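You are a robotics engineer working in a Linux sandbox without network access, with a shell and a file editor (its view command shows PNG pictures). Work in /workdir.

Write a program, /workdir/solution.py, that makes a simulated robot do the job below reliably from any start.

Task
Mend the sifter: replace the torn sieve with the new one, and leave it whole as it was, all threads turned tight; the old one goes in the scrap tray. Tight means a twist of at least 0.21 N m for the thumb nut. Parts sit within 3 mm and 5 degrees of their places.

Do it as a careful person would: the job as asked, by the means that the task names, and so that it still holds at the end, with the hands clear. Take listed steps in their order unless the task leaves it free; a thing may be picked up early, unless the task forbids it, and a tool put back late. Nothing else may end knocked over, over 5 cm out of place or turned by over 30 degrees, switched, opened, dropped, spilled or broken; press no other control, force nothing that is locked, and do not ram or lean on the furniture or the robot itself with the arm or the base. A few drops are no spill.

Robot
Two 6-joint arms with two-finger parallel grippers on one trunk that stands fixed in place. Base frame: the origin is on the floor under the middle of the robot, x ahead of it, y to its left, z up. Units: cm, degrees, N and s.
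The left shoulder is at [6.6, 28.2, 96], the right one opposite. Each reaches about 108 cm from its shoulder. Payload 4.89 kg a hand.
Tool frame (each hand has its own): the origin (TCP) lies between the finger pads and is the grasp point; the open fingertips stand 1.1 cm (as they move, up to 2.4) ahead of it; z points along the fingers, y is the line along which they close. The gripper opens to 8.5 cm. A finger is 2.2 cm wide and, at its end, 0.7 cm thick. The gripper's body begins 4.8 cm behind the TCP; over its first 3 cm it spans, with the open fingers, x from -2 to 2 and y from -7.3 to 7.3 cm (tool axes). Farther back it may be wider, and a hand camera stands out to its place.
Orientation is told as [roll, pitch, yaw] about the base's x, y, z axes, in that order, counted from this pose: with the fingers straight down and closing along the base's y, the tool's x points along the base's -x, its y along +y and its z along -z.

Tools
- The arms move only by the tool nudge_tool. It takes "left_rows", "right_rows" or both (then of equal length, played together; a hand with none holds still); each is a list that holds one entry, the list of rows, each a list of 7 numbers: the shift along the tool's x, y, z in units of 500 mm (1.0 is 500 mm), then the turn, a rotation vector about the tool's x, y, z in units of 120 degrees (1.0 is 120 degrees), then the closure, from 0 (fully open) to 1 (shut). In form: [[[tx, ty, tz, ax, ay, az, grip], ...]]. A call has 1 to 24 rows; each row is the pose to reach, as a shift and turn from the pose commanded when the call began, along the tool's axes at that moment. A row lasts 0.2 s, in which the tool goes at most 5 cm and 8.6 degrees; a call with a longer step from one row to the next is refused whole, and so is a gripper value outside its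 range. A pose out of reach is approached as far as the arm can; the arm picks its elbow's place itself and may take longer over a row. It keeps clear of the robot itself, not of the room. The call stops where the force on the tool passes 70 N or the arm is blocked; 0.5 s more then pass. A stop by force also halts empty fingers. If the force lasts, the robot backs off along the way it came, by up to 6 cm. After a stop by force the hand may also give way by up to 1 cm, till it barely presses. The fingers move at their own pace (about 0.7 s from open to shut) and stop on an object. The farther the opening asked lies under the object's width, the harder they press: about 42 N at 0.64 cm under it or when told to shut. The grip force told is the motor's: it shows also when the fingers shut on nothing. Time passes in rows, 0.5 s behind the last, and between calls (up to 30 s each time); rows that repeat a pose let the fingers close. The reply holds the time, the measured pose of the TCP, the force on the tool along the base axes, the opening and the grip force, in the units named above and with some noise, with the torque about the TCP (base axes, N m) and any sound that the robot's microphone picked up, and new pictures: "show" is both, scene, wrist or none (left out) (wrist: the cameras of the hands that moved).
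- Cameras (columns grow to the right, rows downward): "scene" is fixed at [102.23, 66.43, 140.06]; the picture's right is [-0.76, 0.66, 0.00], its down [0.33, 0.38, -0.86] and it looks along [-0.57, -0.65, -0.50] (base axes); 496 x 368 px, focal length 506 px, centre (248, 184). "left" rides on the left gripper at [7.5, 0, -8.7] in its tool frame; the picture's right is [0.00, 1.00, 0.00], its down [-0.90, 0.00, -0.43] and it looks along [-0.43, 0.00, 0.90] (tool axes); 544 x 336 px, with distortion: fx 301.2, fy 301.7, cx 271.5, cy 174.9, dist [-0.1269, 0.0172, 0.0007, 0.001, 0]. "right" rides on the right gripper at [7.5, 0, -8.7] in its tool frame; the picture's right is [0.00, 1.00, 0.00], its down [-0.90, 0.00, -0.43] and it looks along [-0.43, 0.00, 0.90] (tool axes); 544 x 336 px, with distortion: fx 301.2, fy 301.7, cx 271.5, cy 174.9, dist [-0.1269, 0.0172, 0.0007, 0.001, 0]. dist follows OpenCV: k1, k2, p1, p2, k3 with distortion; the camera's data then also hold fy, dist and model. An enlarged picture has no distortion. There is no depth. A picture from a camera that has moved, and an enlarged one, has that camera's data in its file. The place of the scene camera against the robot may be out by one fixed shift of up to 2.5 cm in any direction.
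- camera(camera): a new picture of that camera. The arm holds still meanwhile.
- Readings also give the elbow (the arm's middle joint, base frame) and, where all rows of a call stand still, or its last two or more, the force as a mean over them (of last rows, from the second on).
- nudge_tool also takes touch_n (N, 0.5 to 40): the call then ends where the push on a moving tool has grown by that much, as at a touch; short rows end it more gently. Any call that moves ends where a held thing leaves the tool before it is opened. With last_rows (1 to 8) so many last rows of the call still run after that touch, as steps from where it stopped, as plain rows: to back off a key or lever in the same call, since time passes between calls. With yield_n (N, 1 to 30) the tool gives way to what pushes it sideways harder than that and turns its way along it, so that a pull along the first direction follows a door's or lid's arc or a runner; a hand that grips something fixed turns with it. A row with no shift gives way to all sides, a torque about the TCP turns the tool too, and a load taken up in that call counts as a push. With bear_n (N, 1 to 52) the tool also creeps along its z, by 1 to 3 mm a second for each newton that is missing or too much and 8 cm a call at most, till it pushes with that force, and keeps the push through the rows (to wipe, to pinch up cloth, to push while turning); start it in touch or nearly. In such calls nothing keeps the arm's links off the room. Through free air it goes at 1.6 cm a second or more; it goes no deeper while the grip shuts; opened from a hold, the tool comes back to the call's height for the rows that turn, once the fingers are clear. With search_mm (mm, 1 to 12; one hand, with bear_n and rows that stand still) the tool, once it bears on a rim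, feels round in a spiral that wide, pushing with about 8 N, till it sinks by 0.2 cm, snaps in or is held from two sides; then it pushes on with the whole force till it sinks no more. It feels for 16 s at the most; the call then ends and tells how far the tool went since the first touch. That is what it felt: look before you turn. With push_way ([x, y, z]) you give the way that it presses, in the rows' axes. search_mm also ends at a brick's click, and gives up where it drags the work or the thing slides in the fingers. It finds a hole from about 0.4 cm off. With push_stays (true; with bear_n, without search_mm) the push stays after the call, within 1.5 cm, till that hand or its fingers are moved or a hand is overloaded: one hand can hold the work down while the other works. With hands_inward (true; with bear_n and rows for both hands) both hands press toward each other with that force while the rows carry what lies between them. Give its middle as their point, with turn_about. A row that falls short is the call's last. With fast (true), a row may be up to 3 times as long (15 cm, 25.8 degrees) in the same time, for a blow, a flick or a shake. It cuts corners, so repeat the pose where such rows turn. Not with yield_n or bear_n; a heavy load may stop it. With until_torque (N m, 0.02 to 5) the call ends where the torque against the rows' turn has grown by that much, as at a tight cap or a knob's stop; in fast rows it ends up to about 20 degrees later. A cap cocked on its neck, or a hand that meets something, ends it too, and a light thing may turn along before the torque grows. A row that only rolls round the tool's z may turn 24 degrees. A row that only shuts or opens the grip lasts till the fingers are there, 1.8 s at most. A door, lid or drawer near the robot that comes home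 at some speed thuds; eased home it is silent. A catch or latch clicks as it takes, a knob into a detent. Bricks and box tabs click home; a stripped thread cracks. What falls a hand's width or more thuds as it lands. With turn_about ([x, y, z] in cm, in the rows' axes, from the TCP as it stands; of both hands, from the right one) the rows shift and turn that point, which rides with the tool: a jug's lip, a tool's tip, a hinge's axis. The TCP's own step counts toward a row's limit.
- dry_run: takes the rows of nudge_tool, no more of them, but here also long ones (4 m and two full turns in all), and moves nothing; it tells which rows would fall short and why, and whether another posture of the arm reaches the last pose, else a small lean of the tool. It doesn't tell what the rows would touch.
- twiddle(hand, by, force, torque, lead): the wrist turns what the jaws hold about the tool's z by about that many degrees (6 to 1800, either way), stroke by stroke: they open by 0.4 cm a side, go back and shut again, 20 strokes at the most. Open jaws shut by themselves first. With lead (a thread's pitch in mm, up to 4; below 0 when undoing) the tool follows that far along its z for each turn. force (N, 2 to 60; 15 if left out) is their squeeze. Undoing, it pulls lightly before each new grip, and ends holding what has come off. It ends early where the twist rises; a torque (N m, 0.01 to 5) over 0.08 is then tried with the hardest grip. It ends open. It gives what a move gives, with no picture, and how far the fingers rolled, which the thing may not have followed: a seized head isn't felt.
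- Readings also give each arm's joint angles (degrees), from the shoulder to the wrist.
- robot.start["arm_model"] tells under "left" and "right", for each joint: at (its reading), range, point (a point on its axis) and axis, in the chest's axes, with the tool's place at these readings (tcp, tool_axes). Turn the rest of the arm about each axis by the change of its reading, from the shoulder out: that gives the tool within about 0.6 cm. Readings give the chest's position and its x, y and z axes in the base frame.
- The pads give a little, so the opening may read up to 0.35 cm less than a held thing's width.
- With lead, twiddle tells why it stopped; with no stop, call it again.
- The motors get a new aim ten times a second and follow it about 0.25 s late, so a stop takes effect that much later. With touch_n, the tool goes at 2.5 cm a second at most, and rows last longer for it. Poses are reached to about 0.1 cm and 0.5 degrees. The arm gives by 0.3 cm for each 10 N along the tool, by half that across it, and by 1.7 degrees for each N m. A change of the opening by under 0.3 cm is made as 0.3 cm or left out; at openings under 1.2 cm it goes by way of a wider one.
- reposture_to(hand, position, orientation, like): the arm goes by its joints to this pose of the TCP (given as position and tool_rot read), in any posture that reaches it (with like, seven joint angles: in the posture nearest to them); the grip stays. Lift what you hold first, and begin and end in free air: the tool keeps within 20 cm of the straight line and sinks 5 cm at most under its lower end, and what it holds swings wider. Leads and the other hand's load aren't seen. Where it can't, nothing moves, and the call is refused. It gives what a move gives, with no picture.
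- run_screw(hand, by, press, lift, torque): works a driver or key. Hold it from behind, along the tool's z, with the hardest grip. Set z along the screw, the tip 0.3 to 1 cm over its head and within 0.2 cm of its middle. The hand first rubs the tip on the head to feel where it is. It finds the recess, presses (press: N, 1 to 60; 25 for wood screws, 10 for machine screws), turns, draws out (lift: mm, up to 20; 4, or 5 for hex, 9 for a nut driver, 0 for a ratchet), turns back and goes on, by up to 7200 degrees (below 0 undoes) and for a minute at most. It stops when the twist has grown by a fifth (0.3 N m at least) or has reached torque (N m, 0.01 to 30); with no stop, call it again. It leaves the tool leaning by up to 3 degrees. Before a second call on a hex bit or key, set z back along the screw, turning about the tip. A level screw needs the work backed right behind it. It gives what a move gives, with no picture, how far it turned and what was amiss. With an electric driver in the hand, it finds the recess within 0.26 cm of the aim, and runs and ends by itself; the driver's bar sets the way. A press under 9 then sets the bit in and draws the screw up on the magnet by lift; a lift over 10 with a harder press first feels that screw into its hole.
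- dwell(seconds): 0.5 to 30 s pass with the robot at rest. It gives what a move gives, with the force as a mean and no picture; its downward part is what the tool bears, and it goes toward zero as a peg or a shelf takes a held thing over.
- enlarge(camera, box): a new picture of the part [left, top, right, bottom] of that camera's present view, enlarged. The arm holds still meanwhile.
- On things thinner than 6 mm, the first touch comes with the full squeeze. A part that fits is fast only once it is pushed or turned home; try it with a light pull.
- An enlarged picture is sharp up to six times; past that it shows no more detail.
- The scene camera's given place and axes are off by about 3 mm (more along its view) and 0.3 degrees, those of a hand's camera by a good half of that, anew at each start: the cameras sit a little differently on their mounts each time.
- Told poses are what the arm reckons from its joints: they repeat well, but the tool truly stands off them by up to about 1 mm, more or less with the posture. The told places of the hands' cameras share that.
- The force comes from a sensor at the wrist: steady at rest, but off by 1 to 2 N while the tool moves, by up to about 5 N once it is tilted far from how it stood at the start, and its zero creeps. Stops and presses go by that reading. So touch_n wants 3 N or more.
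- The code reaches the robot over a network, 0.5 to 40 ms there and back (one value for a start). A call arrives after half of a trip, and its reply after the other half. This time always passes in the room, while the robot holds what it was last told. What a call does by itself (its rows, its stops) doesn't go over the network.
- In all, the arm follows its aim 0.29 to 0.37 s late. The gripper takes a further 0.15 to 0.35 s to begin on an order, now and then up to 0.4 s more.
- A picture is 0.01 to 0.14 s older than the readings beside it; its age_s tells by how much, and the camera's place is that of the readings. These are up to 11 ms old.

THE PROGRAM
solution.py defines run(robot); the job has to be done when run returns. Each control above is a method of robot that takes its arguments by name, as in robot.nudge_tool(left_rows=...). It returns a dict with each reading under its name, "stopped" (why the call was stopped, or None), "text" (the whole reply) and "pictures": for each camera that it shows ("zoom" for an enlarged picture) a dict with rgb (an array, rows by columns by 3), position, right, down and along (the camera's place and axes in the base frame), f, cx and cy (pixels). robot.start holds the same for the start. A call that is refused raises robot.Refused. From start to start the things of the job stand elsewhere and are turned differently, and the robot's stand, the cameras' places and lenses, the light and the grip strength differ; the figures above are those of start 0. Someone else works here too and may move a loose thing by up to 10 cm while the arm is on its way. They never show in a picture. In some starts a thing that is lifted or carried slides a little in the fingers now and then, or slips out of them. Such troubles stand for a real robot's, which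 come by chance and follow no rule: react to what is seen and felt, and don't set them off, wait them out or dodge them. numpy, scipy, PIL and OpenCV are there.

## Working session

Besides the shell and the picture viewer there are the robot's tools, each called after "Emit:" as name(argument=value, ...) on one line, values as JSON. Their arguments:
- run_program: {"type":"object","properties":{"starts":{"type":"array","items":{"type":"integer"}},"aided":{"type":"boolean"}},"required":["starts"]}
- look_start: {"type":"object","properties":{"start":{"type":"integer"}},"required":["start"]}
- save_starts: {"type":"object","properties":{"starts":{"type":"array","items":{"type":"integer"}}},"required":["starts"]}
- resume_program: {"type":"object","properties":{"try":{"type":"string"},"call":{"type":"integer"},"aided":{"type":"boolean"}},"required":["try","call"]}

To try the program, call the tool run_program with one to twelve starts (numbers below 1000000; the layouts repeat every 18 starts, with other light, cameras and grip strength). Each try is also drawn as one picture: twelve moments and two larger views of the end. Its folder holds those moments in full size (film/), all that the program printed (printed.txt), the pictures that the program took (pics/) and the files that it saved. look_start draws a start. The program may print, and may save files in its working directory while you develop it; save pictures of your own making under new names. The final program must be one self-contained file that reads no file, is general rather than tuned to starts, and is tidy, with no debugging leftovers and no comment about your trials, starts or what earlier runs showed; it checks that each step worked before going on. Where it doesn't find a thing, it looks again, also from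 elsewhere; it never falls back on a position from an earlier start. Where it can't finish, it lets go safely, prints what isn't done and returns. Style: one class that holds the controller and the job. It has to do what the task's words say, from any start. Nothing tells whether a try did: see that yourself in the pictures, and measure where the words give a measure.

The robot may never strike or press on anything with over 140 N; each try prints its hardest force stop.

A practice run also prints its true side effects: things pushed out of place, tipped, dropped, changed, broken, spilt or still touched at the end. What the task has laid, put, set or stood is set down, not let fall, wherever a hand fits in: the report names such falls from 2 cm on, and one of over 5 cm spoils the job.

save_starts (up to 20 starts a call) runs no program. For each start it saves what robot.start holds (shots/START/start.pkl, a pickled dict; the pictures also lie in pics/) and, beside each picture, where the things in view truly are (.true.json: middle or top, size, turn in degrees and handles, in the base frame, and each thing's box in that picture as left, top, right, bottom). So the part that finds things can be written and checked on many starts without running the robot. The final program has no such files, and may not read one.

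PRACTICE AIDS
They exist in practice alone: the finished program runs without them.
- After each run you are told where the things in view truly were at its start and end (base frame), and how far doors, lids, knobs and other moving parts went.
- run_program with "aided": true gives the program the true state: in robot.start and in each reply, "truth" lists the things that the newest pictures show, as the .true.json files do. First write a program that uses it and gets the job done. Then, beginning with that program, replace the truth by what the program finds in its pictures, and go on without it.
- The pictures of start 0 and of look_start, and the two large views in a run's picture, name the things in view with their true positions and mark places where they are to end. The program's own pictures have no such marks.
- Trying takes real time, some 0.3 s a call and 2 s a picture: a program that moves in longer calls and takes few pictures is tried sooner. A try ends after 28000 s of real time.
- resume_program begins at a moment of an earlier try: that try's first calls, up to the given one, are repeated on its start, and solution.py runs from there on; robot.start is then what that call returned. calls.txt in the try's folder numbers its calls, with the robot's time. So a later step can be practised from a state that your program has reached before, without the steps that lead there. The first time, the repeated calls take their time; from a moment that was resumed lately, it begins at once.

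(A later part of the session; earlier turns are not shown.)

```bash
cd /workdir && cat src/0_head.py src/1_job.py src/2_threads.py
```

```text
"""Mend the sifter: take it apart, scrap the torn sieve and rebuild it with the new one.

Lengths are in cm and angles in degrees. Poses are 4 x 4 matrices in the base frame. A part's
origin is the middle of its top. A hand's origin is its TCP, with z from the fingers up to the
wrist, y along the closing line and x away from the camera. A grip is the hand's pose in the
frame of the part. One arm works at a time while the other waits at its side.
"""
import itertools
import math
from types import SimpleNamespace

import cv2
import numpy as np
from numpy.linalg import inv, norm
from scipy.optimize import least_squares
from scipy.spatial.transform import Rotation

# The robot.
TOOL_AXES = np.diag([-1.0, 1.0, -1.0, 1.0])
UPPER_ARM, FOREARM, ARM_OFFSET, WRIST_LINK, HAND_LENGTH = 42.5, 39.2, 13.3, 10.0, 24.2
WRIST_RANGE = 168.0
EASY_REACH = 86.0
FULL_OPENING = 8.5
FINGERTIP, FINGER_WIDTH = 2.5, 2.2
PINCH = 1.8

# The sifter, and the table that it stands on.
TABLE = 76.0
ROD_OFFSET = 8.0
ROD_TOP = TABLE + 20.0
NUT_TOP = TABLE + 20.7
BAR_TOP = TABLE + 19.1
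LID_TOP = TABLE + 17.7
TOP_RIM = TABLE + 15.3
SIEVE_STEP = 3.2
TRAY_FLOOR = TABLE + 0.4
THREAD_PITCH = 0.125
THREAD_TURNS = 6.2
SEAT_TORQUE, TIGHT_TORQUE = 0.12, 0.34

# The ways that a dropped nut may lie, each a quarter turn on from the one before.
NUT_LIES = ("nut", "nut on edge", "upturned nut")

# Colours as lowest and highest hue, saturation and value.
GREY = ((-180, 0.0, 0.1), (180, 0.25, 1.0))
DULL = ((-180, 0.0, 0.2), (180, 0.45, 1.0))
PALE = ((15, 0.1, 0.45), (65, 0.6, 1.0))
RED = ((-25, 0.25, 0.2), (14, 1.0, 1.0))
WOOD = ((15, 0.3, 0.12), (45, 0.9, 1.0))

# The share of a thing's outline that a picture has to bear out.
GLIMPSED, CLEARLY_SEEN, BEYOND_DOUBT = 0.55, 0.65, 0.76

# The rolls and pitches from which a thing that may lie askew is fitted.
TILTS = ((0, 0), (15, 0), (-15, 0), (0, 15), (0, -15))

# The map of the table: its corner and its size, in cells of 1 cm.
MAP_CORNER, MAP_SIZE = (10, -90), (120, 180)


class SifterMender:
    """Controls both arms and does the job.

    A step that is worth another go raises InterruptedError; RuntimeError ends the job.
    """

    def __init__(self, robot):
        self.robot = robot
        self.state = robot.start
        self.shapes = self._make_shapes()
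        self.arms = [self._make_arm("left", 1), self._make_arm("right", -1)]
        self.arm = self.arms[1]
        self.held = self.grip = self.bias = None
        self.stand = self.table_room = None
        self.snags = []

        def thing(name, shape, top=None, x=0.0, mounted=True):
            seat = None if top is None else self._pose(x=x, z=top)
            lies = [self.shapes[lie] for lie in (NUT_LIES if shape == "nut" else [shape])]
            return SimpleNamespace(name=name, shape=lies[0], lies=lies, seat=seat,
                                   mounted=mounted, lost=False, pose=None, spot=None)

        self.nuts = [thing("first nut", "nut", NUT_TOP, -ROD_OFFSET),
                     thing("second nut", "nut", NUT_TOP, ROD_OFFSET)]
        self.bar = thing("clamp bar", "bar", BAR_TOP)
        self.lid = thing("lid", "lid", LID_TOP)
        self.upper = thing("upper sieve", "sieve", TOP_RIM)
        self.torn = thing("torn sieve", "torn sieve", TOP_RIM - SIEVE_STEP)
        self.lower = thing("lower sieve", "sieve", TOP_RIM - 2 * SIEVE_STEP)
        self.new = thing("new sieve", "sieve", TOP_RIM - SIEVE_STEP, mounted=False)
        self.tray = thing("scrap tray", "tray", mounted=False)
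        self.things = [*self.nuts, self.bar, self.lid, self.upper, self.torn, self.new,
                       self.lower, self.tray]

    def _make_arm(self, name, side):
        start, chest = self.state, np.array(self.state["chest axes"]).T
        hand = self._pose(*start[f"{name}_position"], *start[f"{name}_tool_rot"])
        base = start["chest position"] + chest @ start["arm_model"][name]["point"][0]
        return SimpleNamespace(
            name=name, side=side, base=base, opening=FULL_OPENING, lens=start["pictures"][name],
            mount=inv(hand) @ self._camera_pose(start["pictures"][name]), correction=None,
            home=self._pose(*base + (36, 6 * side, 24)))

    # ---- The job

    def run(self):
        covers = [self.bar, self.lid, self.upper]
        steps = [("find the sifter, the new sieve and the tray", self._survey)]
        steps += [(f"unscrew the {nut.name}", self._unscrew, nut) for nut in self.nuts]
        steps += [(f"take off the {part.name}", self._park, part) for part in covers]
        steps += [("put the torn sieve in the tray", self._scrap)]
        steps += [(f"put on the {part.name}", self._mount, part)
                  for part in (self.new, *covers[::-1])]
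        steps += [(f"screw the {nut.name} tight", self._screw_on, nut) for nut in self.nuts]
        try:
            while steps:
                self._attempt(*steps[0])
                print("Done:", steps.pop(0)[0])
        except (RuntimeError, InterruptedError, self.robot.Refused) as error:
            print(f"Giving up: {error}. Not done:", "; ".join(step[0] for step in steps))
        self._withdraw()

    def _attempt(self, title, step, *arguments):
        """Do a step, going on from wherever a mishap has left the part."""
        for attempt in range(1, 13):
            try:
                for thing in self.things:
                    if thing.lost:
                        self._search(thing)
                if self.held and attempt % 3 == 0:
                    self._park(self.held)
                return step(*arguments)
            except InterruptedError as error:
                print(f"Trying again to {title}: {error}")
        raise RuntimeError(f"could not {title}")

    def _withdraw(self):
        """Set down whatever is still held and take the hand clear."""
        for action in (lambda: self._park(self.held), self._release):
            try:
                if self.held:
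                    action()
            except (RuntimeError, InterruptedError, self.robot.Refused) as error:
                print("While letting go:", error)
        try:
            self._travel(self.arm.home)
        except (InterruptedError, self.robot.Refused) as error:
            print("While withdrawing:", error)

    def _survey(self):
        """Find the things of the job, map the bare table and set aside a spot for each part."""
        wanted = [(self.nuts[0].shape, NUT_TOP)]
        wanted += [(thing.shape, TABLE + thing.shape.height) for thing in (self.new, self.tray)]
        views, found = [], [[], [], []]
        for arm in self.arms:
            self._use(arm)
            for view in self._sweep():
                views.append(view)
                for sightings, (shape, z) in zip(found, wanted):
                    sightings += self._detect(view, shape, self._centre_of(view, z), 35)
            stand = self._pair(found[0], found[0])
            if stand is not None and all(found):
                break
        else:
            raise InterruptedError("something is not in sight")
        self._set_stand(stand)
        self.new.pose, self.tray.pose = (max(seen, key=lambda s: s[1])[0] for seen in found[1:])
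        self._map_table(views)
        if not self._plan(self.torn, self._tray_places(), self._choices(self.torn)):
            self._reserve(self.torn, self.arms)
        for nut in self.nuts:
            self._reserve(nut, [self._plan_turning(nut).arm])
        for part in (self.bar, self.upper, self.lid):
            self._reserve(part, [self._nearest_arm(part)])

    def _park(self, part):
        """Set a part down on its spot on the table."""
        if part.spot is None:
            self._reserve(part, [self.arm if self.held else self._nearest_arm(part)])
        spot = self._at_height(part.spot, TABLE + part.shape.height)
        places = self._turns(spot, part.lies[0].period)
        self._fetch(part, places, self._choices(part), relay=False)
        score, place = self._easiest(self.arm, part, self.grip, places)
        if score == -math.inf or self._set_down(place) > 1.0:
            self._block(part)
            raise InterruptedError(f"the spot for the {part.name} is not free")
        self._release()
        self._confirm(part, place, 1.5)

    def _scrap(self):
        torn, tray = self.torn, self.tray
        self._fetch(torn, self._tray_places(), self._choices(torn))
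        self._sight(tray)
        score, place = self._easiest(self.arm, torn, self.grip, self._tray_places())
        if score == -math.inf or self._set_down(place) > 0.8:
            raise InterruptedError("the sieve does not reach the floor of the tray")
        self._release()
        torn.spot = None
        self._confirm(torn, place, 1.5)

    def _tray_places(self):
        return self._turns(self._at_height(self.tray.pose, TRAY_FLOOR + self.torn.shape.height), 0)

    def _mount(self, part):
        """Nest a sieve or the lid in the sieve below, or pass the bar over the rods."""
        self._fetch(part, [self.stand @ part.seat], self._choices(part, 8))
        self._travel(self._hover(self.stand @ part.seat @ self.grip))
        if part is self.bar:
            self._sight_stand()
            place, lead_in = self.stand @ part.seat, ROD_TOP - LID_TOP
        else:
            below = self._top_part()
            self._sight(below)
            place, lead_in = self._at_height(below.pose, part.seat[2, 3]), 0.7
        if self._set_down(place, lead_in) > 0.48:
            raise InterruptedError(f"the {part.name} does not go home")
        self._release()
        self._confirm(part, place, 0.3)
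        part.mounted, part.spot = True, None

    def _unscrew(self, nut):
        if nut.mounted:
            work = self._plan_turning(nut)
            self._surround(nut, work, work.low)
            self._run_off(nut, work)
        self._park(nut)

    def _screw_on(self, nut):
        work = self._plan_turning(nut)
        if nut.mounted:
            self._surround(nut, work, work.high)
        else:
            self._start_thread(nut, work)
        tight = self._run_on(nut, work)
        self._release()
        if not tight:
            self._unscrew(nut)
            raise InterruptedError(f"the {nut.name} does not tighten on the bar")

    # ---- Threads

    def _surround(self, nut, work, yaw):
        """Bring the open fingers round a nut on its rod."""
        self._use(work.arm)
        for _ in range(3):
            nut.pose = self._with_yaw(nut.pose, yaw)
            if self._reach_for(nut, work.grip):
                return
        raise InterruptedError(f"the {nut.name} keeps moving")

    def _start_thread(self, nut, work):
        """Set a nut on its rod and give it the first turn."""
        if nut.shape is not nut.lies[0]:
            self._tip_over(nut)
            raise InterruptedError(f"the {nut.name} had to be turned over")
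        mouth = NUT_TOP + THREAD_TURNS * THREAD_PITCH
        place = self._with_yaw(self._at_height(self.stand @ nut.seat, mouth), work.high)
        self._fetch(nut, [place], [(work.arm, work.grip)])
        self._travel(self._hover(place @ self.grip))
        rod = self._inspect(*self._rod_mark(nut))
        if rod is None:
            self._sight_stand()
            raise InterruptedError("the stand has moved")
        place[:2, 3] = rod[:2, 3]
        unloaded = self._weigh()
        if abs(self._set_down(place)) > 0.45:
            raise InterruptedError(f"the {nut.name} does not rest on its rod")
        nut.pose = place
        self._turn(nut, work, -work.span, 14)
        if not self._is_caught(unloaded):
            raise InterruptedError(f"the {nut.name} has not caught the thread")
        self.held, nut.mounted, nut.spot = None, True, None

    def _run_off(self, nut, work):
        """Undo a nut stroke by stroke, until it comes away with a light pull."""
        unloaded = self._weigh()
        self._close_on(nut, 0.0)
        for _ in range(math.ceil((THREAD_TURNS + 2) * 360 / work.span)):
            self._turn(nut, work, work.span)
            if not self._is_caught(unloaded):
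                self._take(nut, work.grip)
                return self._lift()
            self._regrip(nut, work, work.low, nut.shape.squeeze)
        self._release()
        raise InterruptedError(f"the {nut.name} does not come off")

    def _run_on(self, nut, work):
        """Run a nut down its thread, slowly over the last turn. Tells if it is tight on the bar."""
        while (to_go := (nut.pose[2, 3] - NUT_TOP) / THREAD_PITCH * 360) > -720:
            self._regrip(nut, work, work.high, nut.shape.squeeze)
            angle, rate = (min(work.span, to_go - 200), 23) if to_go > 260 else (work.span, 6)
            if (self._turn(nut, work, -angle, rate, until_torque=SEAT_TORQUE)
                    and all(self._tighten(nut, work) for _ in range(2))):
                return nut.pose[2, 3] < NUT_TOP + 0.28
        return False

    def _tighten(self, nut, work):
        """Twist a nut slowly with a new, hard grip. Tells if it stands the full torque."""
        self._regrip(nut, work, min(self._yaw_within(work) + 60, work.high), 0.0)
        preload = np.clip(self._reading("ft_torque")[2], -0.15, 0.05)
        return self._turn(nut, work, -47, 2, until_torque=float(TIGHT_TORQUE - preload))

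    def _turn(self, nut, work, angle, rate=23, loaded=True, **options):
        """Turn the hand about a nut's axis. Tells if the twist stopped it.

        With the nut in the fingers, the hand follows the thread and applies the trim.
        """
        grip = self.grip if self.held else work.grip
        if not np.allclose(grip[:2, 2:], 0):
            rate = min(rate, 8)
        hand, lead = self._hand(), loaded * THREAD_PITCH / 360
        trim = loaded * work.trim @ hand[:3, :3] / work.span
        stopped = self._play(
            [self._pose(*trim * abs(a)) @ inv(grip) @ self._pose(z=lead * a, yaw=a) @ grip
             for a in np.linspace(0, angle, int(abs(angle) // rate) + 2)[1:]], **options)
        if stopped and "torque" not in stopped:
            self._release()
            raise InterruptedError(stopped)
        sign, change = math.copysign(1, angle), self._values(self._hand()) - self._values(hand)
        nut.pose = self._pose(z=lead * sign * ((sign * change[5] + 15) % 360 - 15)) @ nut.pose
        return bool(stopped)

    def _regrip(self, nut, work, yaw, opening):
        """Take a new grip on a nut on its rod, at another yaw.

        The stand slides easily, so what the last stroke has dragged it by is trimmed off the next.
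        """
        self._set_opening(nut.shape.width + 1.3)
        self._turn(nut, work, yaw - self._yaw_within(work), loaded=False)
        seen = self._observe(nut.shape, nut.pose, 0.7)
        if seen is not None:
            drift = seen[:3, 3] - nut.pose[:3, 3]
            work.trim = (work.trim - 0.7 * drift).clip(-0.4, 0.4)
            self._set_stand(self._pose(*drift) @ self.stand)
            nut.pose = seen
        self._follow([self._with_yaw(nut.pose, yaw) @ work.grip])
        self._close_on(nut, opening)

    def _yaw_within(self, work):
        middle = (work.low + work.high) / 2
        return middle + self._wrap(self._values(self._hand())[5] - middle)

    def _is_caught(self, unloaded):
        """Whether the thread holds the gripped nut against a light pull."""
        for _ in range(3):
            self._follow([self._pose(z=0.15) @ self._hand()], hold=3)
            if self._reading("mean force")[2] < unloaded - 3.0:
                return True
        return False

    def _weigh(self):
        """The upward force that the wrist reads at rest."""
        self._play([np.eye(4)] * 3)
        return self._reading("mean force")[2]
```

```bash
cd /workdir && cat src/3_handling.py src/4_finding.py
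```

```text
    # ---- Picking up and setting down

    def _fetch(self, part, places, choices, relay=True):
        """Pick a part up so that it can be set down at one of the places."""
        for _ in range(5):
            if self.held is part:
                return
            plan = self._plan(part, places, choices)
            if plan is None and relay:
                self._reserve(part, self.arms)
                self._park(part)
            elif plan is None:
                self._block(part)
                raise InterruptedError(f"no grip suits the {part.name} and its spot")
            else:
                arm, grip, part.pose = plan
                self._use(arm)
                if self._reach_for(part, grip):
                    self._close_on(part, part.shape.squeeze)
                    self._take(part, grip)
                    self._gauge(resting=part.mounted or math.isclose(
                        part.pose[2, 3], TABLE + part.shape.height))
                    self._lift()
        if self.held is not part:
            raise InterruptedError(f"the {part.name} is not where it was seen")

    def _take(self, part, grip):
        self.held, self.grip, self.bias = part, grip, np.eye(4)

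    def _tip_over(self, nut):
        """Turn a nut that does not lie upright by a quarter turn, and set it down so."""
        before = nut.shape
        after = nut.lies[[lie is before for lie in nut.lies].index(True) - 1]
        quarter = after.lie @ inv(before.lie)
        self._reserve(nut, [self._nearest_arm(nut)])
        spot = self._at_height(nut.spot, TABLE + after.height)
        places = [place @ quarter for place in self._turns(spot, 0)]
        self._fetch(nut, places, [(arm, self._make_grip(before, lean, yaw)) for arm in self.arms
                                  for lean, yaw in ((55, 0), (35, 180))])
        nut.shape, self.grip, self.bias = after, quarter @ self.grip, np.eye(4)
        self._attempt(f"turn the {nut.name} over", self._park, nut)
        if nut.shape is nut.lies[0]:
            self._examine(nut, nut.shape, nut.pose)

    def _reach_for(self, part, grip):
        """Bring the open fingers round a part. False if it turns out to be elsewhere."""
        if self.arm.correction is None:
            self._calibrate(part)
        self._travel(self._hover(part.pose @ grip), part.shape.opening + (part.pose[2, 2] < 0.95))
        expected = part.pose
        self._sight(part, from_here=True)
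        if self._apart(part.pose, expected) > 1.0 or self._apart(self._hand(), expected @ grip) > 1:
            return False
        if self._lower(part.pose @ grip) > 0.25:
            self.snags.append(part.pose @ grip)
            self._release()
            raise InterruptedError(f"the fingers do not get round the {part.name}")
        return True

    def _close_on(self, part, opening):
        self._set_opening(opening)
        if not self._grips(part):
            self.snags.append(self._hand())
            self._release()
            raise InterruptedError(f"the fingers have missed the {part.name}")

    def _grips(self, part):
        width, nominal = self._reading("grip_width"), part.shape.width
        return self._reading("grip_force") > 5 and max(0.15, nominal - 0.5) < width < nominal + 0.6

    def _lift(self):
        """Draw the held part straight up, and leave it if it sticks."""
        part, start = self.held, self._hand()
        clear = self._at_height(start, min(start[2, 3] + 3.0, self._hover(start)[2, 3]))
        if self._follow([clear], 1.0, hold=0, touch_n=12):
            self._follow([start])
            self._release()
            raise InterruptedError(f"the {part.name} sticks")
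        part.mounted = False
        self._travel(self._hover(self._hand()))

    def _set_down(self, place, lead_in=0.0):
        """Lower the held part on to a place until it bears. Returns how far above it stays."""
        self._travel(self._hover(place @ self.grip))
        self._gauge()
        goal = place @ self.grip
        if self._ease(self.arm, goal, self.held) == -math.inf:
            raise InterruptedError(f"the {self.held.name} lies too askew in the fingers")
        self._travel(self._hover(goal))
        if self._lower(goal, lead_in + 0.8, 1.2) > 0.2 and lead_in:
            self._follow([self._pose(z=-0.5) @ goal], 0.1, hold=0, touch_n=7)
        self._gauge()
        rim = self._ring(self.held.shape.radius + max(self.held.shape.centres))[0]
        return self._apply(self._hand() @ inv(self.grip), rim)[:, 2].max() - place[2, 3]

    def _lower(self, goal, slow=0.4, beyond=0.0):
        """Go straight down to a pose or past it, but only until something is felt."""
        if self._apart(self._hand(), goal) > 4.0:
            raise InterruptedError("the arm has fallen short")
        for z, step, force in ((slow, 2.0, 6), (-beyond, 0.12, 4)):
            above = self._at_height(goal, self._hand()[2, 3])
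            if self._follow([above, self._pose(z=z) @ goal], step, hold=0, touch_n=force):
                break
        return self._hand()[2, 3] - goal[2, 3]

    def _release(self):
        """Open the fingers a little and rise clear."""
        part, self.held = self.held, None
        if part:
            part.pose = self._resting(self._hand() @ inv(self.grip))
        self._set_opening(min(FULL_OPENING, self._reading("grip_width") + 1.3))
        self._travel(self._hover(self._hand()))

    def _resting(self, pose):
        return self._with_yaw(pose, self._values(pose)[5])

    # ---- Finding things

    def _sweep(self):
        """Wide pictures from high over the working arm's side of the table."""
        for x, y, z in ((40, 40, 120), (62, 50, 118), (76, 30, 114), (58, 22, 120),
                        (44, 8, 120), (66, 0, 114)):
            self._travel(self._pose(x, y * self.arm.side, z), FULL_OPENING)
            yield self._picture()

    def _sight(self, thing, from_here=False):
        """Bring a thing's pose up to date."""
        seen = self._observe(thing.shape, thing.pose) if from_here else None
        if seen is None:
            seen = self._inspect(thing.shape, thing.pose)
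        tolerance = 1.0 if self.arm.correction is None else 0.35
        if thing.mounted and (seen is None or self._apart(seen, thing.pose) > tolerance):
            self._sight_stand()
            seen = self._inspect(thing.shape, thing.pose)
        if seen is None:
            thing.lost = not thing.mounted
            raise InterruptedError(f"the {thing.name} is not where it was")
        thing.pose = seen

    def _confirm(self, part, place, tolerance):
        """Check that a part lies where it was set down."""
        seen = self._observe(part.shape, place)
        if seen is None or self._apart(seen, place) > tolerance:
            seen = self._inspect(part.shape, place)
        part.pose, part.lost = place if seen is None else seen, seen is None
        if seen is None or self._apart(seen, place) > tolerance:
            raise InterruptedError(f"the {part.name} is not seen in its place")

    def _search(self, thing):
        """Find a thing that was dropped or moved: round where it last was, then anywhere."""
        near = self._at_height(self._resting(thing.pose), TABLE + thing.shape.height)
        tried = []

        def views():
            for height, turn in ((28, 0), (36, 120), (36, 120)):
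                self._take_stance(thing.shape, near, height, turn)
                yield self._picture()
            for arm in sorted(self.arms, key=lambda arm: arm is not self.arm):
                if arm is self.arm or not self.held:
                    self._use(arm)
                    yield from self._sweep()

        for view in views():
            for shape, pose in self._glimpses(view, thing):
                if all(norm((pose - other)[:3, 2:] * (5, 1)) > 2.0 for other in tried):
                    if self._examine(thing, shape, pose):
                        return
                    tried.append(pose)
        raise RuntimeError(f"the {thing.name} is nowhere to be seen")

    def _glimpses(self, view, thing):
        """How a picture may show a thing on the table or on the sifter, the likeliest first."""
        floors = [(self._centre_of(view, TABLE), min(0.7 * (view.pose[2, 3] - TABLE), 35))]
        floors += [(self._at_height(self.stand, self._top_part().seat[2, 3] - depth), 10)
                   for depth in (0.7, 3.5)]
        fits = [(self._apart(pose, thing.pose) / 100 - support, shape, pose)
                for shape in thing.lies for floor, reach in floors for pose, support in
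                self._detect(view, shape, self._pose(z=shape.height) @ floor, reach, True)
                if not self._is_another(thing, pose)]
        return [(shape, pose) for _, shape, pose in sorted(fits, key=lambda fit: fit[0])
                if any(self._posture(arm, self._resting(pose)).spare > -12 for arm in self.arms)]

    def _top_part(self):
        return next(thing for thing in self.things if thing.mounted and thing.seat[0, 3] == 0)

    def _is_another(self, thing, pose):
        return any(math.dist(other.pose[:3, 3], pose[:3, 3]) < 2.0 for other in self.things
                   if all(other is not skipped for skipped in (thing, self.held, self.tray)))

    def _examine(self, thing, shape, near):
        """Look closely at what may be a lost thing, and if it is, note how it lies."""
        floor = near[2, 3] - shape.height
        floor = TABLE if floor < TABLE + 2.5 else floor
        guesses = [(lie, self._at_height(self._resting(near), floor + lie.height))
                   for lie in thing.lies] + [(shape, near)] * bool(near[2, 2] < 0.97)
        for turn in (0, 120):
            self._take_stance(shape, near, 9, turn)
            view = self._picture(self._apply(near, self._hull(shape, 2.0)))
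            fits = [(support + 0.1 * (lie is self.shapes["upturned nut"]), lie, pose)
                    for lie, guess in guesses
                    for pose, support in self._detect(view, lie, guess, 2.0, True)
                    if support >= BEYOND_DOUBT and not self._is_another(thing, pose)]
            if fits:
                _, thing.shape, thing.pose = max(fits, key=lambda fit: fit[0])
                thing.lost = False
                return True
        return False

    def _rod_mark(self, nut):
        """What shows at the top of a nut's rod, and its pose."""
        if nut.mounted:
            return nut.shape, nut.pose
        shape = self.shapes["rod in bar" if self.bar.mounted else "bare rod"]
        return shape, self._at_height(self.stand @ nut.seat, ROD_TOP)

    def _sight_stand(self):
        """Bring the stand's pose up to date from its two rods."""
        for turn in (0, 120, 120, 120):
            ends = [self._inspect(*self._rod_mark(nut)) for nut in self.nuts]
            stand = self._pair(*([] if end is None else [(end, 1)] for end in ends))
            if stand is not None:
                return self._set_stand(stand)
            top = self._top_part()
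            self._take_stance(top.shape, top.pose, 16, turn)
            view = self._picture()
            for middle, _ in self._detect(view, top.shape, self.stand @ top.seat, 14)[:1]:
                stand = self._pair(*(
                    [fit for fit in self._detect(view, shape, self._at_height(middle, end[2, 3]), 9)
                     if abs(self._apart(fit[0], middle) - ROD_OFFSET) < 0.6]
                    for shape, end in map(self._rod_mark, self.nuts)))
                self._set_stand(self._at_height(middle, 0) if stand is None else stand)
        raise InterruptedError("the rods of the stand are not in sight")

    def _pair(self, firsts, seconds):
        """The stand's pose from the best two sightings that lie as far apart as its rods."""
        axis = (1, 0) if self.stand is None else self.stand[:2, 0]
        pairs = [(p + q, a[:2, 3], b[:2, 3]) for a, p in firsts for b, q in seconds
                 if abs(self._apart(a, b) - 2 * ROD_OFFSET) < 0.6 and (b - a)[:2, 3] @ axis >= 0]
        if not pairs:
            return None
        _, a, b = max(pairs, key=lambda pair: pair[0])
        return self._pose(*(a + b) / 2, yaw=math.degrees(math.atan2(*(b - a)[::-1])))

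    def _set_stand(self, stand):
        self.stand = stand
        for thing in self.things:
            if thing.mounted:
                z = (thing.seat if thing.pose is None else thing.pose)[2, 3]
                thing.pose = self._at_height(stand @ thing.seat, z)

    def _inspect(self, shape, near, reach=1.5):
        """The pose of a thing close to where it is expected, from one of two sides; or None."""
        for turn in (0, 90):
            self._take_stance(shape, near, turn=turn)
            if (seen := self._observe(shape, near, reach)) is not None:
                return seen
        return None

    def _observe(self, shape, near, reach=1.5):
        """The pose of a thing close to where it is expected, from where the hand is; or None."""
        view = self._picture(self._apply(near, self._hull(shape, reach)))
        seen = self._detect(view, shape, near, reach)
        return seen[0][0] if seen and seen[0][1] >= CLEARLY_SEEN else None

    def _gauge(self, resting=False):
        """Measure how the held part lies in the fingers.

        While it still rests, its height and tilt are known. What the picture is out by then is
        taken off all later measurements.
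        """
        part, hand = self.held, self._hand()
        expected = hand @ inv(self.grip) @ inv(self.bias)
        view = self._picture(self._apply(expected, self._hull(part.shape, 0.6)), hide_held=False)
        freedom = (0.3, 0.1, 0.3, 1.5, 3.0, 1.0)
        pose, support = self._fit(view, part.shape, expected, freedom)
        if support < BEYOND_DOUBT + 0.04:
            slides = itertools.product((0, -0.5, 0.5), (0, -0.6, 0.6), (0, -8, 8))
            starts = [expected @ self._pose(x=x, z=z, pitch=pitch) for x, z, pitch in slides]
            pose, support = self._best_fit(view, part.shape, starts, freedom)
        if support < BEYOND_DOUBT:
            return
        if resting:
            error = self._values(inv(part.pose) @ self._along_ray(view, pose, part.pose[2, 3]))
            self.bias = inv(pose) @ part.pose @ self._pose(*error[:3], yaw=error[5])
        self.grip = inv(pose @ self.bias) @ hand

    def _calibrate(self, thing):
        """Find how the camera sits on its mount, from views of one thing from all round."""
        arm = self.arm
        self._travel(self._hover(self._hand()), FULL_OPENING)
        self._sight(thing)
        toward = (arm.base - thing.pose[:3, 3]) * (1, 1, 0)
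        heading = self._posture(arm, thing.pose).heading
        cameras, pixels = [], []
        for back, height, turn in ((3.5, 6, 150), (8, 12, 110), (3.5, 6, 50),
                                   (3.5, 6, -50), (8, 12, -110), (3.5, 6, -150)):
            position = thing.pose[:3, 3] + back * toward / norm(toward) + (0, 0, height)
            self._travel(self._within_reach(self._pose(*position, yaw=heading + turn)))
            view = self._picture(self._apply(thing.pose, self._hull(thing.shape, 1.0)))
            for pose, _ in self._detect(view, thing.shape, thing.pose, 1.0)[:1]:
                cameras.append(view)
                pixels.append(self._project(view, pose[:3, 3]))
        if len(cameras) < 4:
            raise InterruptedError(f"the {thing.name} shows in too few pictures")

        def errors(unknown):
            point = thing.pose[:3, 3] + (*unknown[6:], 0)
            misses = [unknown[:6] / (0.2, 0.2, 0.5, 0.2, 0.2, 0.2)]
            for camera, pixel in zip(cameras, pixels):
                moved = SimpleNamespace(**{**vars(camera),
                                           "pose": camera.pose @ self._pose(*unknown[:6])})
                misses.append((self._project(moved, point) - pixel)
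                              / self._scale(camera, thing.pose) / 0.015)
            return np.concatenate(misses)

        result = least_squares(errors, np.zeros(8), loss="soft_l1", f_scale=2.0)
        if np.abs(result.fun).max() > 10:
            raise InterruptedError(f"the views of the {thing.name} disagree")
        arm.correction = self._pose(*result.x[:6])

    def _map_table(self, views):
        """For each cell of the table's plane, the distance to its edge or to anything foreign."""
        cells, wood, seen = self._cells(), 0, 0
        stand = np.concatenate([self._apply(self._at_height(self.stand, z), self._ring(9.5)[0]
                                            * (1, 0.6, 1)) for z in (TABLE, NUT_TOP)])
        for view in views:
            self._mask(view, stand)
            pixels = self._project(view, cells)
            wood += self._sample(self._coloured(view, WOOD), pixels)
            seen += self._sample(view.free, pixels)
        bare = np.uint8((wood > 0.45 * seen) & (seen > 0.5))
        known = [self._columns(thing, thing.pose) for thing in (self.new, self.tray)]
        for x, y, radius, _ in np.concatenate([self._stand_columns(), *known]):
            bare[norm(cells[..., :2] - (x, y), axis=-1) < radius + 1.5] = 1
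        bare = cv2.morphologyEx(bare, cv2.MORPH_CLOSE, np.ones((3, 3), np.uint8))
        self.table_room = cv2.distanceTransform(bare, cv2.DIST_L2, 5) - 0.5

    @staticmethod
    def _cells():
        x, y = (corner + np.arange(size) for corner, size in zip(MAP_CORNER, MAP_SIZE))
        return np.stack(np.meshgrid(x, y, [TABLE]), axis=-1)[:, :, 0]
```

```bash
cd /workdir && cat src/5_planning.py src/6_motion.py
```

```text
    # ---- Planning

    def _choices(self, part, steepest=35):
        """The arms and grips that may be used on a part: upright, or leaning for more reach."""
        leans = [lean for lean in (0, 8, -8, 16, -16, 25, -25, 35, -35) if abs(lean) <= steepest]
        return [(arm, self._make_grip(part.shape, lean, yaw, way)) for lean in leans
                for arm in self.arms for yaw in (0, 180)
                for way in ((1, -1) if part.shape.pinch[0] else (1,))]

    def _make_grip(self, shape, lean=0, yaw=0, way=1):
        """A grip that leans about the closing line and keeps the fingertips off the table."""
        side, depth = shape.pinch
        angle = math.radians(abs(lean))
        lowest = (FINGERTIP - PINCH) * math.cos(angle) + FINGER_WIDTH / 2 * math.sin(angle)
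        depth = max(depth, lowest + 0.1 - shape.height)
        return self._pose(y=way * side, z=depth, pitch=lean) @ self._pose(z=PINCH, yaw=yaw)

    def _turns(self, pose, period):
        """A pose turned by every multiple of a period; any turn will do for a round thing."""
        return [pose @ self._pose(yaw=yaw) for yaw in range(0, 360, period or 20)]

    def _plan(self, part, places, choices):
        """The easiest arm, grip and reading of the part's pose for a move to one of the places."""
        sources = [part.pose] if part.mounted else self._turns(part.pose, part.shape.period)
        best, plan = -math.inf, None
        for arm, grip in choices:
            lean = math.degrees(math.acos(min(1, grip[2, 2])))
            cost = lean / 3 + 3 * (arm is not self.arm)
            if 10 - cost > best and not (part.mounted and lean > 10):
                end, _ = self._easiest(arm, part, grip, places)
                start, source = self._easiest(arm, part, grip, sources, 1.5)
                if start + end - cost > best:
                    best, plan = start + end - cost, (arm, grip, source)
        return plan

    def _easiest(self, arm, part, grip, poses, bonus=0.0):
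        """Score and pose of the easiest of a part's poses; the first one gets a bonus."""
        twist = self._posture(self.arm, self._hand()).twist
        scores = [self._ease(arm, pose @ grip, part) - bonus * (index > 0)
                  - abs(self._posture(arm, pose @ grip).twist - twist) / 300
                  for index, pose in enumerate(poses)]
        return max(scores), poses[int(np.argmax(scores))]

    def _plan_turning(self, nut):
        """The arm, grip and range of yaws that give the longest strokes on a nut's rod."""
        plans = []
        for arm, lean in itertools.product(self.arms, (0, 8, -8)):
            grip = self._make_grip(nut.lies[0], lean)
            seat = self.stand @ nut.seat
            yaws = self._posture(arm, seat).heading + np.arange(-160, 161, 10)
            usable = [self._ease(arm, self._with_yaw(seat, yaw) @ grip, nut) > -math.inf
                      for yaw in yaws]
            for good, run in itertools.groupby(zip(usable, yaws), key=lambda pair: pair[0]):
                run = [yaw for _, yaw in run]
                if good and run[-1] - run[0] >= 80:
                    merit = run[-1] - run[0] - 10 * abs(lean) + (arm is self._nearest_arm(self.lid))
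                    plans.append(SimpleNamespace(arm=arm, grip=grip, low=run[0], high=run[-1],
                                                 span=run[-1] - run[0], trim=np.zeros(3),
                                                 merit=merit))
        if not plans:
            raise RuntimeError(f"the {nut.name} is out of reach")
        return max(plans, key=lambda plan: plan.merit)

    def _nearest_arm(self, thing):
        """The first arm, unless only the other one has the thing within easy reach."""
        where = (self.stand if thing.mounted or thing.pose is None else thing.pose)[:2, 3]
        return min(self.arms, key=lambda arm: max(EASY_REACH, math.dist(arm.base[:2], where)))

    def _reserve(self, part, arms):
        """Choose a spot of bare table for a part, near the stand and in reach of the arms."""
        cells = self._cells()[..., :2]
        room = self.table_room
        taken = [self._columns(other, pose) for other in self.things if other is not part
                 for pose in (other.pose, other.spot) if pose is not None]
        for x, y, radius, _ in np.concatenate([self._stand_columns(), *taken]):
            room = np.minimum(room, norm(cells - (x, y), axis=-1) - radius)
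        distance = norm(cells - self.stand[:2, 3], axis=-1)
        cost = distance - 1.2 * np.minimum(self.table_room - part.shape.radius, 12)
        for arm in arms:
            cost += 10 * np.maximum(norm(cells - arm.base[:2], axis=-1) - EASY_REACH, 0)
        best, part.spot = -math.inf, None
        for yaw in range(0, part.shape.period or 1, 15):
            axis = self._pose(yaw=yaw)[:2, 0]
            margin = np.min([self._sample(room, cells - MAP_CORNER + x * axis)
                             for x in part.shape.centres], axis=0) - part.shape.radius
            merit = np.where((distance > 18) & (margin > 2), 4 * np.minimum(margin, 4) - cost,
                             -math.inf)
            if merit.max() > best:
                best, cell = merit.max(), cells.reshape(-1, 2)[merit.argmax()]
                part.spot = self._pose(*cell, TABLE + part.shape.height, yaw=yaw)
        if part.spot is None:
            raise RuntimeError(f"there is no room on the table for the {part.name}")

    def _block(self, part):
        """Give up a part's spot for good."""
        away = norm(self._cells()[..., :2] - part.spot[:2, 3], axis=-1)
        self.table_room, part.spot = np.minimum(self.table_room, away), None

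    def _take_stance(self, shape, pose, height=5.0, turn=0):
        """Go where the camera sees a thing past the fingers and whatever they hold."""
        roll, pitch, yaw = self._values(self._hand())[3:]
        tilt = (roll, pitch) if self.held else (0, 0)
        camera = self._camera(self.arm.lens, self.arm.mount, np.eye(4))
        points = self._apply(pose, self._hull(shape, 0.3))
        twist = self._posture(self.arm, self._hand()).twist
        best, stance = -math.inf, None
        for change, x, y in itertools.product(range(-180, 180, 30), (-4, 0, 6, 14),
                                              (0, -4, 4, -8, 8, -13, 13)):
            hand = self._with_yaw(pose, yaw + turn + change) @ self._pose(-x, -y, height, *tilt)
            offset = (hand @ self.arm.mount - pose)[:2, 3]
            cost = (abs(change) / 60 + math.hypot(x + 2, y) / 8
                    + norm(pose[:2, 2] - offset / max(norm(offset), 20)) * 8 * norm(pose[:2, 2]))
            if 10 - cost > best:
                hand = self._hover(hand)
                posture = self._posture(self.arm, hand)
                shown = self._sample(camera.free, self._project(camera, self._apply(
                    inv(hand), points))).mean()
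                merit = 10 * shown - cost - abs(posture.twist - twist) / 300
                if posture.spare > 0.5 and abs(posture.twist) < WRIST_RANGE and merit > best:
                    best, stance = merit, hand
        if stance is not None:
            self._travel(stance)

    def _within_reach(self, pose, spare=1.0):
        """A safe pose at or above the given one, drawn toward the arm as far as need be."""
        toward = (self.arm.base - pose[:3, 3]) * (1, 1, 0)
        while self._posture(self.arm, self._hover(pose)).spare < spare:
            pose = self._pose(*0.3 * toward / norm(toward)) @ pose
        return self._hover(pose)

    def _ease(self, arm, pose, part):
        """How comfortably a hand works on a part at a pose, up to 5; minus infinity if it can't."""
        posture = self._posture(arm, pose)
        if posture.spare < 0.3 or abs(posture.twist) > WRIST_RANGE or pose[2, 2] < 0.45:
            return -math.inf
        spare = self._posture(arm, self._hover(pose, arm=arm, part=part)).spare
        spheres = self._spheres(posture, pose, part.shape.opening)
        columns = [self._columns(other, other.pose) for other in self.things
                   if other is not part and other is not self.tray and other.pose is not None
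                   and (other.seat is None or not other.mounted or not self._covers(other, part))]
        gap, dip = self._gaps(spheres, np.concatenate([self._stand_columns(), *columns]))
        clearance = np.min(gap[dip > 0], initial=2.5)
        if spare < 0.3 or clearance < 0.4 or min(spheres[:, 2] - spheres[:, 3]) < TABLE - 0.2:
            return -math.inf
        snags = sum(math.dist(pose[:3, 3], snag[:3, 3]) < 2.0
                    and abs(pose[:3, 1] @ snag[:3, 1]) > 0.85 for snag in self.snags)
        return min(spare, 2.5) + clearance - 15 * abs(pose[2, 1]) - 3 * snags

    @staticmethod
    def _covers(other, part):
        """Whether a thing has to come off before a part of the sifter can be handled."""
        return other.seat[2, 3] > part.seat[2, 3]

    def _hover(self, pose, arm=None, part=None):
        """The given pose, raised as far as the hand and its load need to move sideways."""
        spheres = self._spheres(self._posture(arm or self.arm, pose), pose, 4.0)
        part = part or self.held
        if part:
            shape = part.shape
            load = (pose @ inv(self.grip) if part is self.held
                    else self._resting(pose) @ inv(self._make_grip(shape)))
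            bottom = self._apply(load, self._hull(shape, 0.0))[:, 2].min()
            extent = shape.radius + shape.pinch[0] + max(shape.centres)
            spheres = np.r_[spheres, [(*pose[:2, 3], bottom + extent, extent)]]
        columns = [(0, 0, math.inf, TABLE + 4.0)]
        if self.stand is not None:
            columns.append((*self.stand[:2, 3], ROD_OFFSET + 1.5, NUT_TOP))
        gap, dip = self._gaps(spheres, np.array(columns))
        return self._pose(z=max(0.0, (dip + 1.0 - 3 * np.maximum(gap - 2.0, 0)).max())) @ pose

    @staticmethod
    def _gaps(spheres, columns):
        """For each sphere and upright column, their level gap and how far the top overlaps."""
        gap = norm(spheres[:, None, :2] - columns[:, :2], axis=-1) - spheres[:, 3:] - columns[:, 2]
        return gap, columns[:, 3] - spheres[:, 2:3] + spheres[:, 3:]

    def _spheres(self, posture, pose, opening):
        """The hand, its camera and the forearm as rows of x, y, z and radius."""
        spheres = [(-7.5, 0, 10, 3.0), (0, 0, 11, 4.6), (0, 0, 17, 4.6), (0, 0, HAND_LENGTH, 4.5)]
        for side in (-1, 1):
            spheres += [(0, side * (opening / 2 + 0.2), 1.1 - FINGERTIP, 1.1),
                        (0, side * (opening / 2 + 1.5), 2.5, 1.8), (0, side * 4.5, 6.5, 2.5)]
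        spheres = np.array(spheres)
        return np.r_[np.c_[self._apply(pose, spheres[:, :3]), spheres[:, 3]],
                     np.c_[posture.links, np.full(len(posture.links), 4.5)]]

    def _columns(self, thing, pose):
        """A thing as rows of x, y, radius and top."""
        centres = self._apply(pose, [(x, 0, 0) for x in thing.shape.centres])
        return np.insert(centres, 2, thing.shape.radius, axis=1)

    def _stand_columns(self):
        columns = np.array([(side * x, 0, radius, top) for side in (-1, 1) for x, radius, top
                            in ((4.0, 8.9, TABLE + 1.8), (ROD_OFFSET, 0.8, ROD_TOP - 0.8))])
        columns[:, :2] = self._apply(self.stand, columns[:, :3] * (1, 1, 0))[:, :2]
        return columns

    @staticmethod
    def _posture(arm, pose):
        """Spare reach, heading, wrist twist and points along the forearm for a hand's pose."""
        up = pose[:3, 2]
        wrist = pose[:3, 3] + HAND_LENGTH * up - arm.base
        heading = math.atan2(wrist[1], wrist[0]) + arm.side * math.asin(
            min(1, ARM_OFFSET / math.hypot(*wrist[:2])))
        across = np.array([-math.sin(heading), math.cos(heading), 0])
        forward = np.cross(across, up)
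        bend = wrist - WRIST_LINK * forward / norm(forward)
        end = bend + arm.side * ARM_OFFSET * across
        length = norm(end)
        along = min(UPPER_ARM, (UPPER_ARM ** 2 - FOREARM ** 2 + length ** 2) / (2 * length))
        rise = math.sqrt(UPPER_ARM ** 2 - along ** 2)
        elbow = (end * along + np.cross(end, across) * rise) / length
        return SimpleNamespace(
            spare=UPPER_ARM + FOREARM - length, heading=math.degrees(heading),
            twist=math.degrees(math.atan2(-forward @ pose[:3, 1], forward @ pose[:3, 0])),
            links=arm.base + np.r_[np.linspace(bend, end, 3), np.linspace(end, elbow, 7)[1:]])

    # ---- Motion

    def _use(self, arm):
        if arm is not self.arm:
            self._travel(self.arm.home)
            self.arm = arm

    def _travel(self, goal, opening=None):
        """Go to a pose over everything on the way, turning the way that the wrist allows."""
        hand = self._hand()
        start, end = self._values(hand), self._values(goal)
        first, last = self._posture(self.arm, hand), self._posture(self.arm, goal)
        turn = last.twist - first.twist + last.heading - first.heading
        end[5] = start[5] + turn + self._wrap(end[5] - start[5] - turn)
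        step = 3.0 if self.held else 4.5
        count = math.ceil(max(norm((end - start)[:3]) / step, norm((end - start)[3:]) / 7.5, 1))
        path = [self._within_reach(self._pose(*values), 0.15)
                for values in np.linspace(start, end, count + 1)]
        if path[0][2, 3] > start[2] + 1.0:
            self._follow(path[:1], step, hold=0)
        if opening and not self.held:
            self.arm.opening = opening
        if stopped := self._follow([*path[1:], goal], step, hold=2):
            raise InterruptedError(stopped)

    def _follow(self, path, step=4.0, hold=1, **options):
        """Go straight from the measured pose through the given ones. Returns why it stopped."""
        hand, poses = self._hand(), []
        for start, end in itertools.pairwise([hand, *path]):
            shift = (end - start)[:3, 3]
            turn = Rotation.from_matrix(start[:3, :3].T @ end[:3, :3]).as_rotvec()
            count = math.ceil(max(norm(shift) / step, math.degrees(norm(turn)) / 8) - 0.02)
            for share in np.linspace(0, 1, max(count, 1) + 1)[1:]:
                pose = self._pose(*shift * share) @ start
                pose[:3, :3] = start[:3, :3] @ Rotation.from_rotvec(turn * share).as_matrix()
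                poses.append(inv(hand) @ pose)
        return self._play(poses + poses[-1:] * hold, **options)

    def _set_opening(self, opening):
        self.arm.opening = opening
        self._play([np.eye(4)] * 2)

    def _play(self, poses, **options):
        """Move through poses given in the hand's own frame. Returns why it stopped, if it did."""
        origin, closure = np.eye(4), 1 - self.arm.opening / FULL_OPENING
        for first in range(0, len(poses), 24):
            rows, turn = [], np.zeros(3)
            for pose in poses[first:first + 24]:
                local = TOOL_AXES @ inv(origin) @ pose @ TOOL_AXES
                last, turn = turn, Rotation.from_matrix(local[:3, :3]).as_rotvec(degrees=True)
                if norm(turn - last) > 180:
                    turn *= 1 - 360 / norm(turn)
                rows.append(np.r_[local[:3, 3] / 50, turn / 120, closure].round(7).tolist())
            origin = pose
            self.state = self.robot.nudge_tool(**{f"{self.arm.name}_rows": [rows]}, **options)
            if self.held and not self._grips(self.held):
                part, self.held = self.held, None
                part.pose, part.mounted, part.lost = self._hand(), False, True
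                raise InterruptedError(f"the {part.name} has slipped out of the fingers")
            if self.state["stopped"]:
                break
        return self.state["stopped"]

    def _reading(self, name):
        return self.state[f"{self.arm.name}_{name}"]

    def _hand(self):
        return self._pose(*self._reading("position"), *self._reading("tool_rot"))
```

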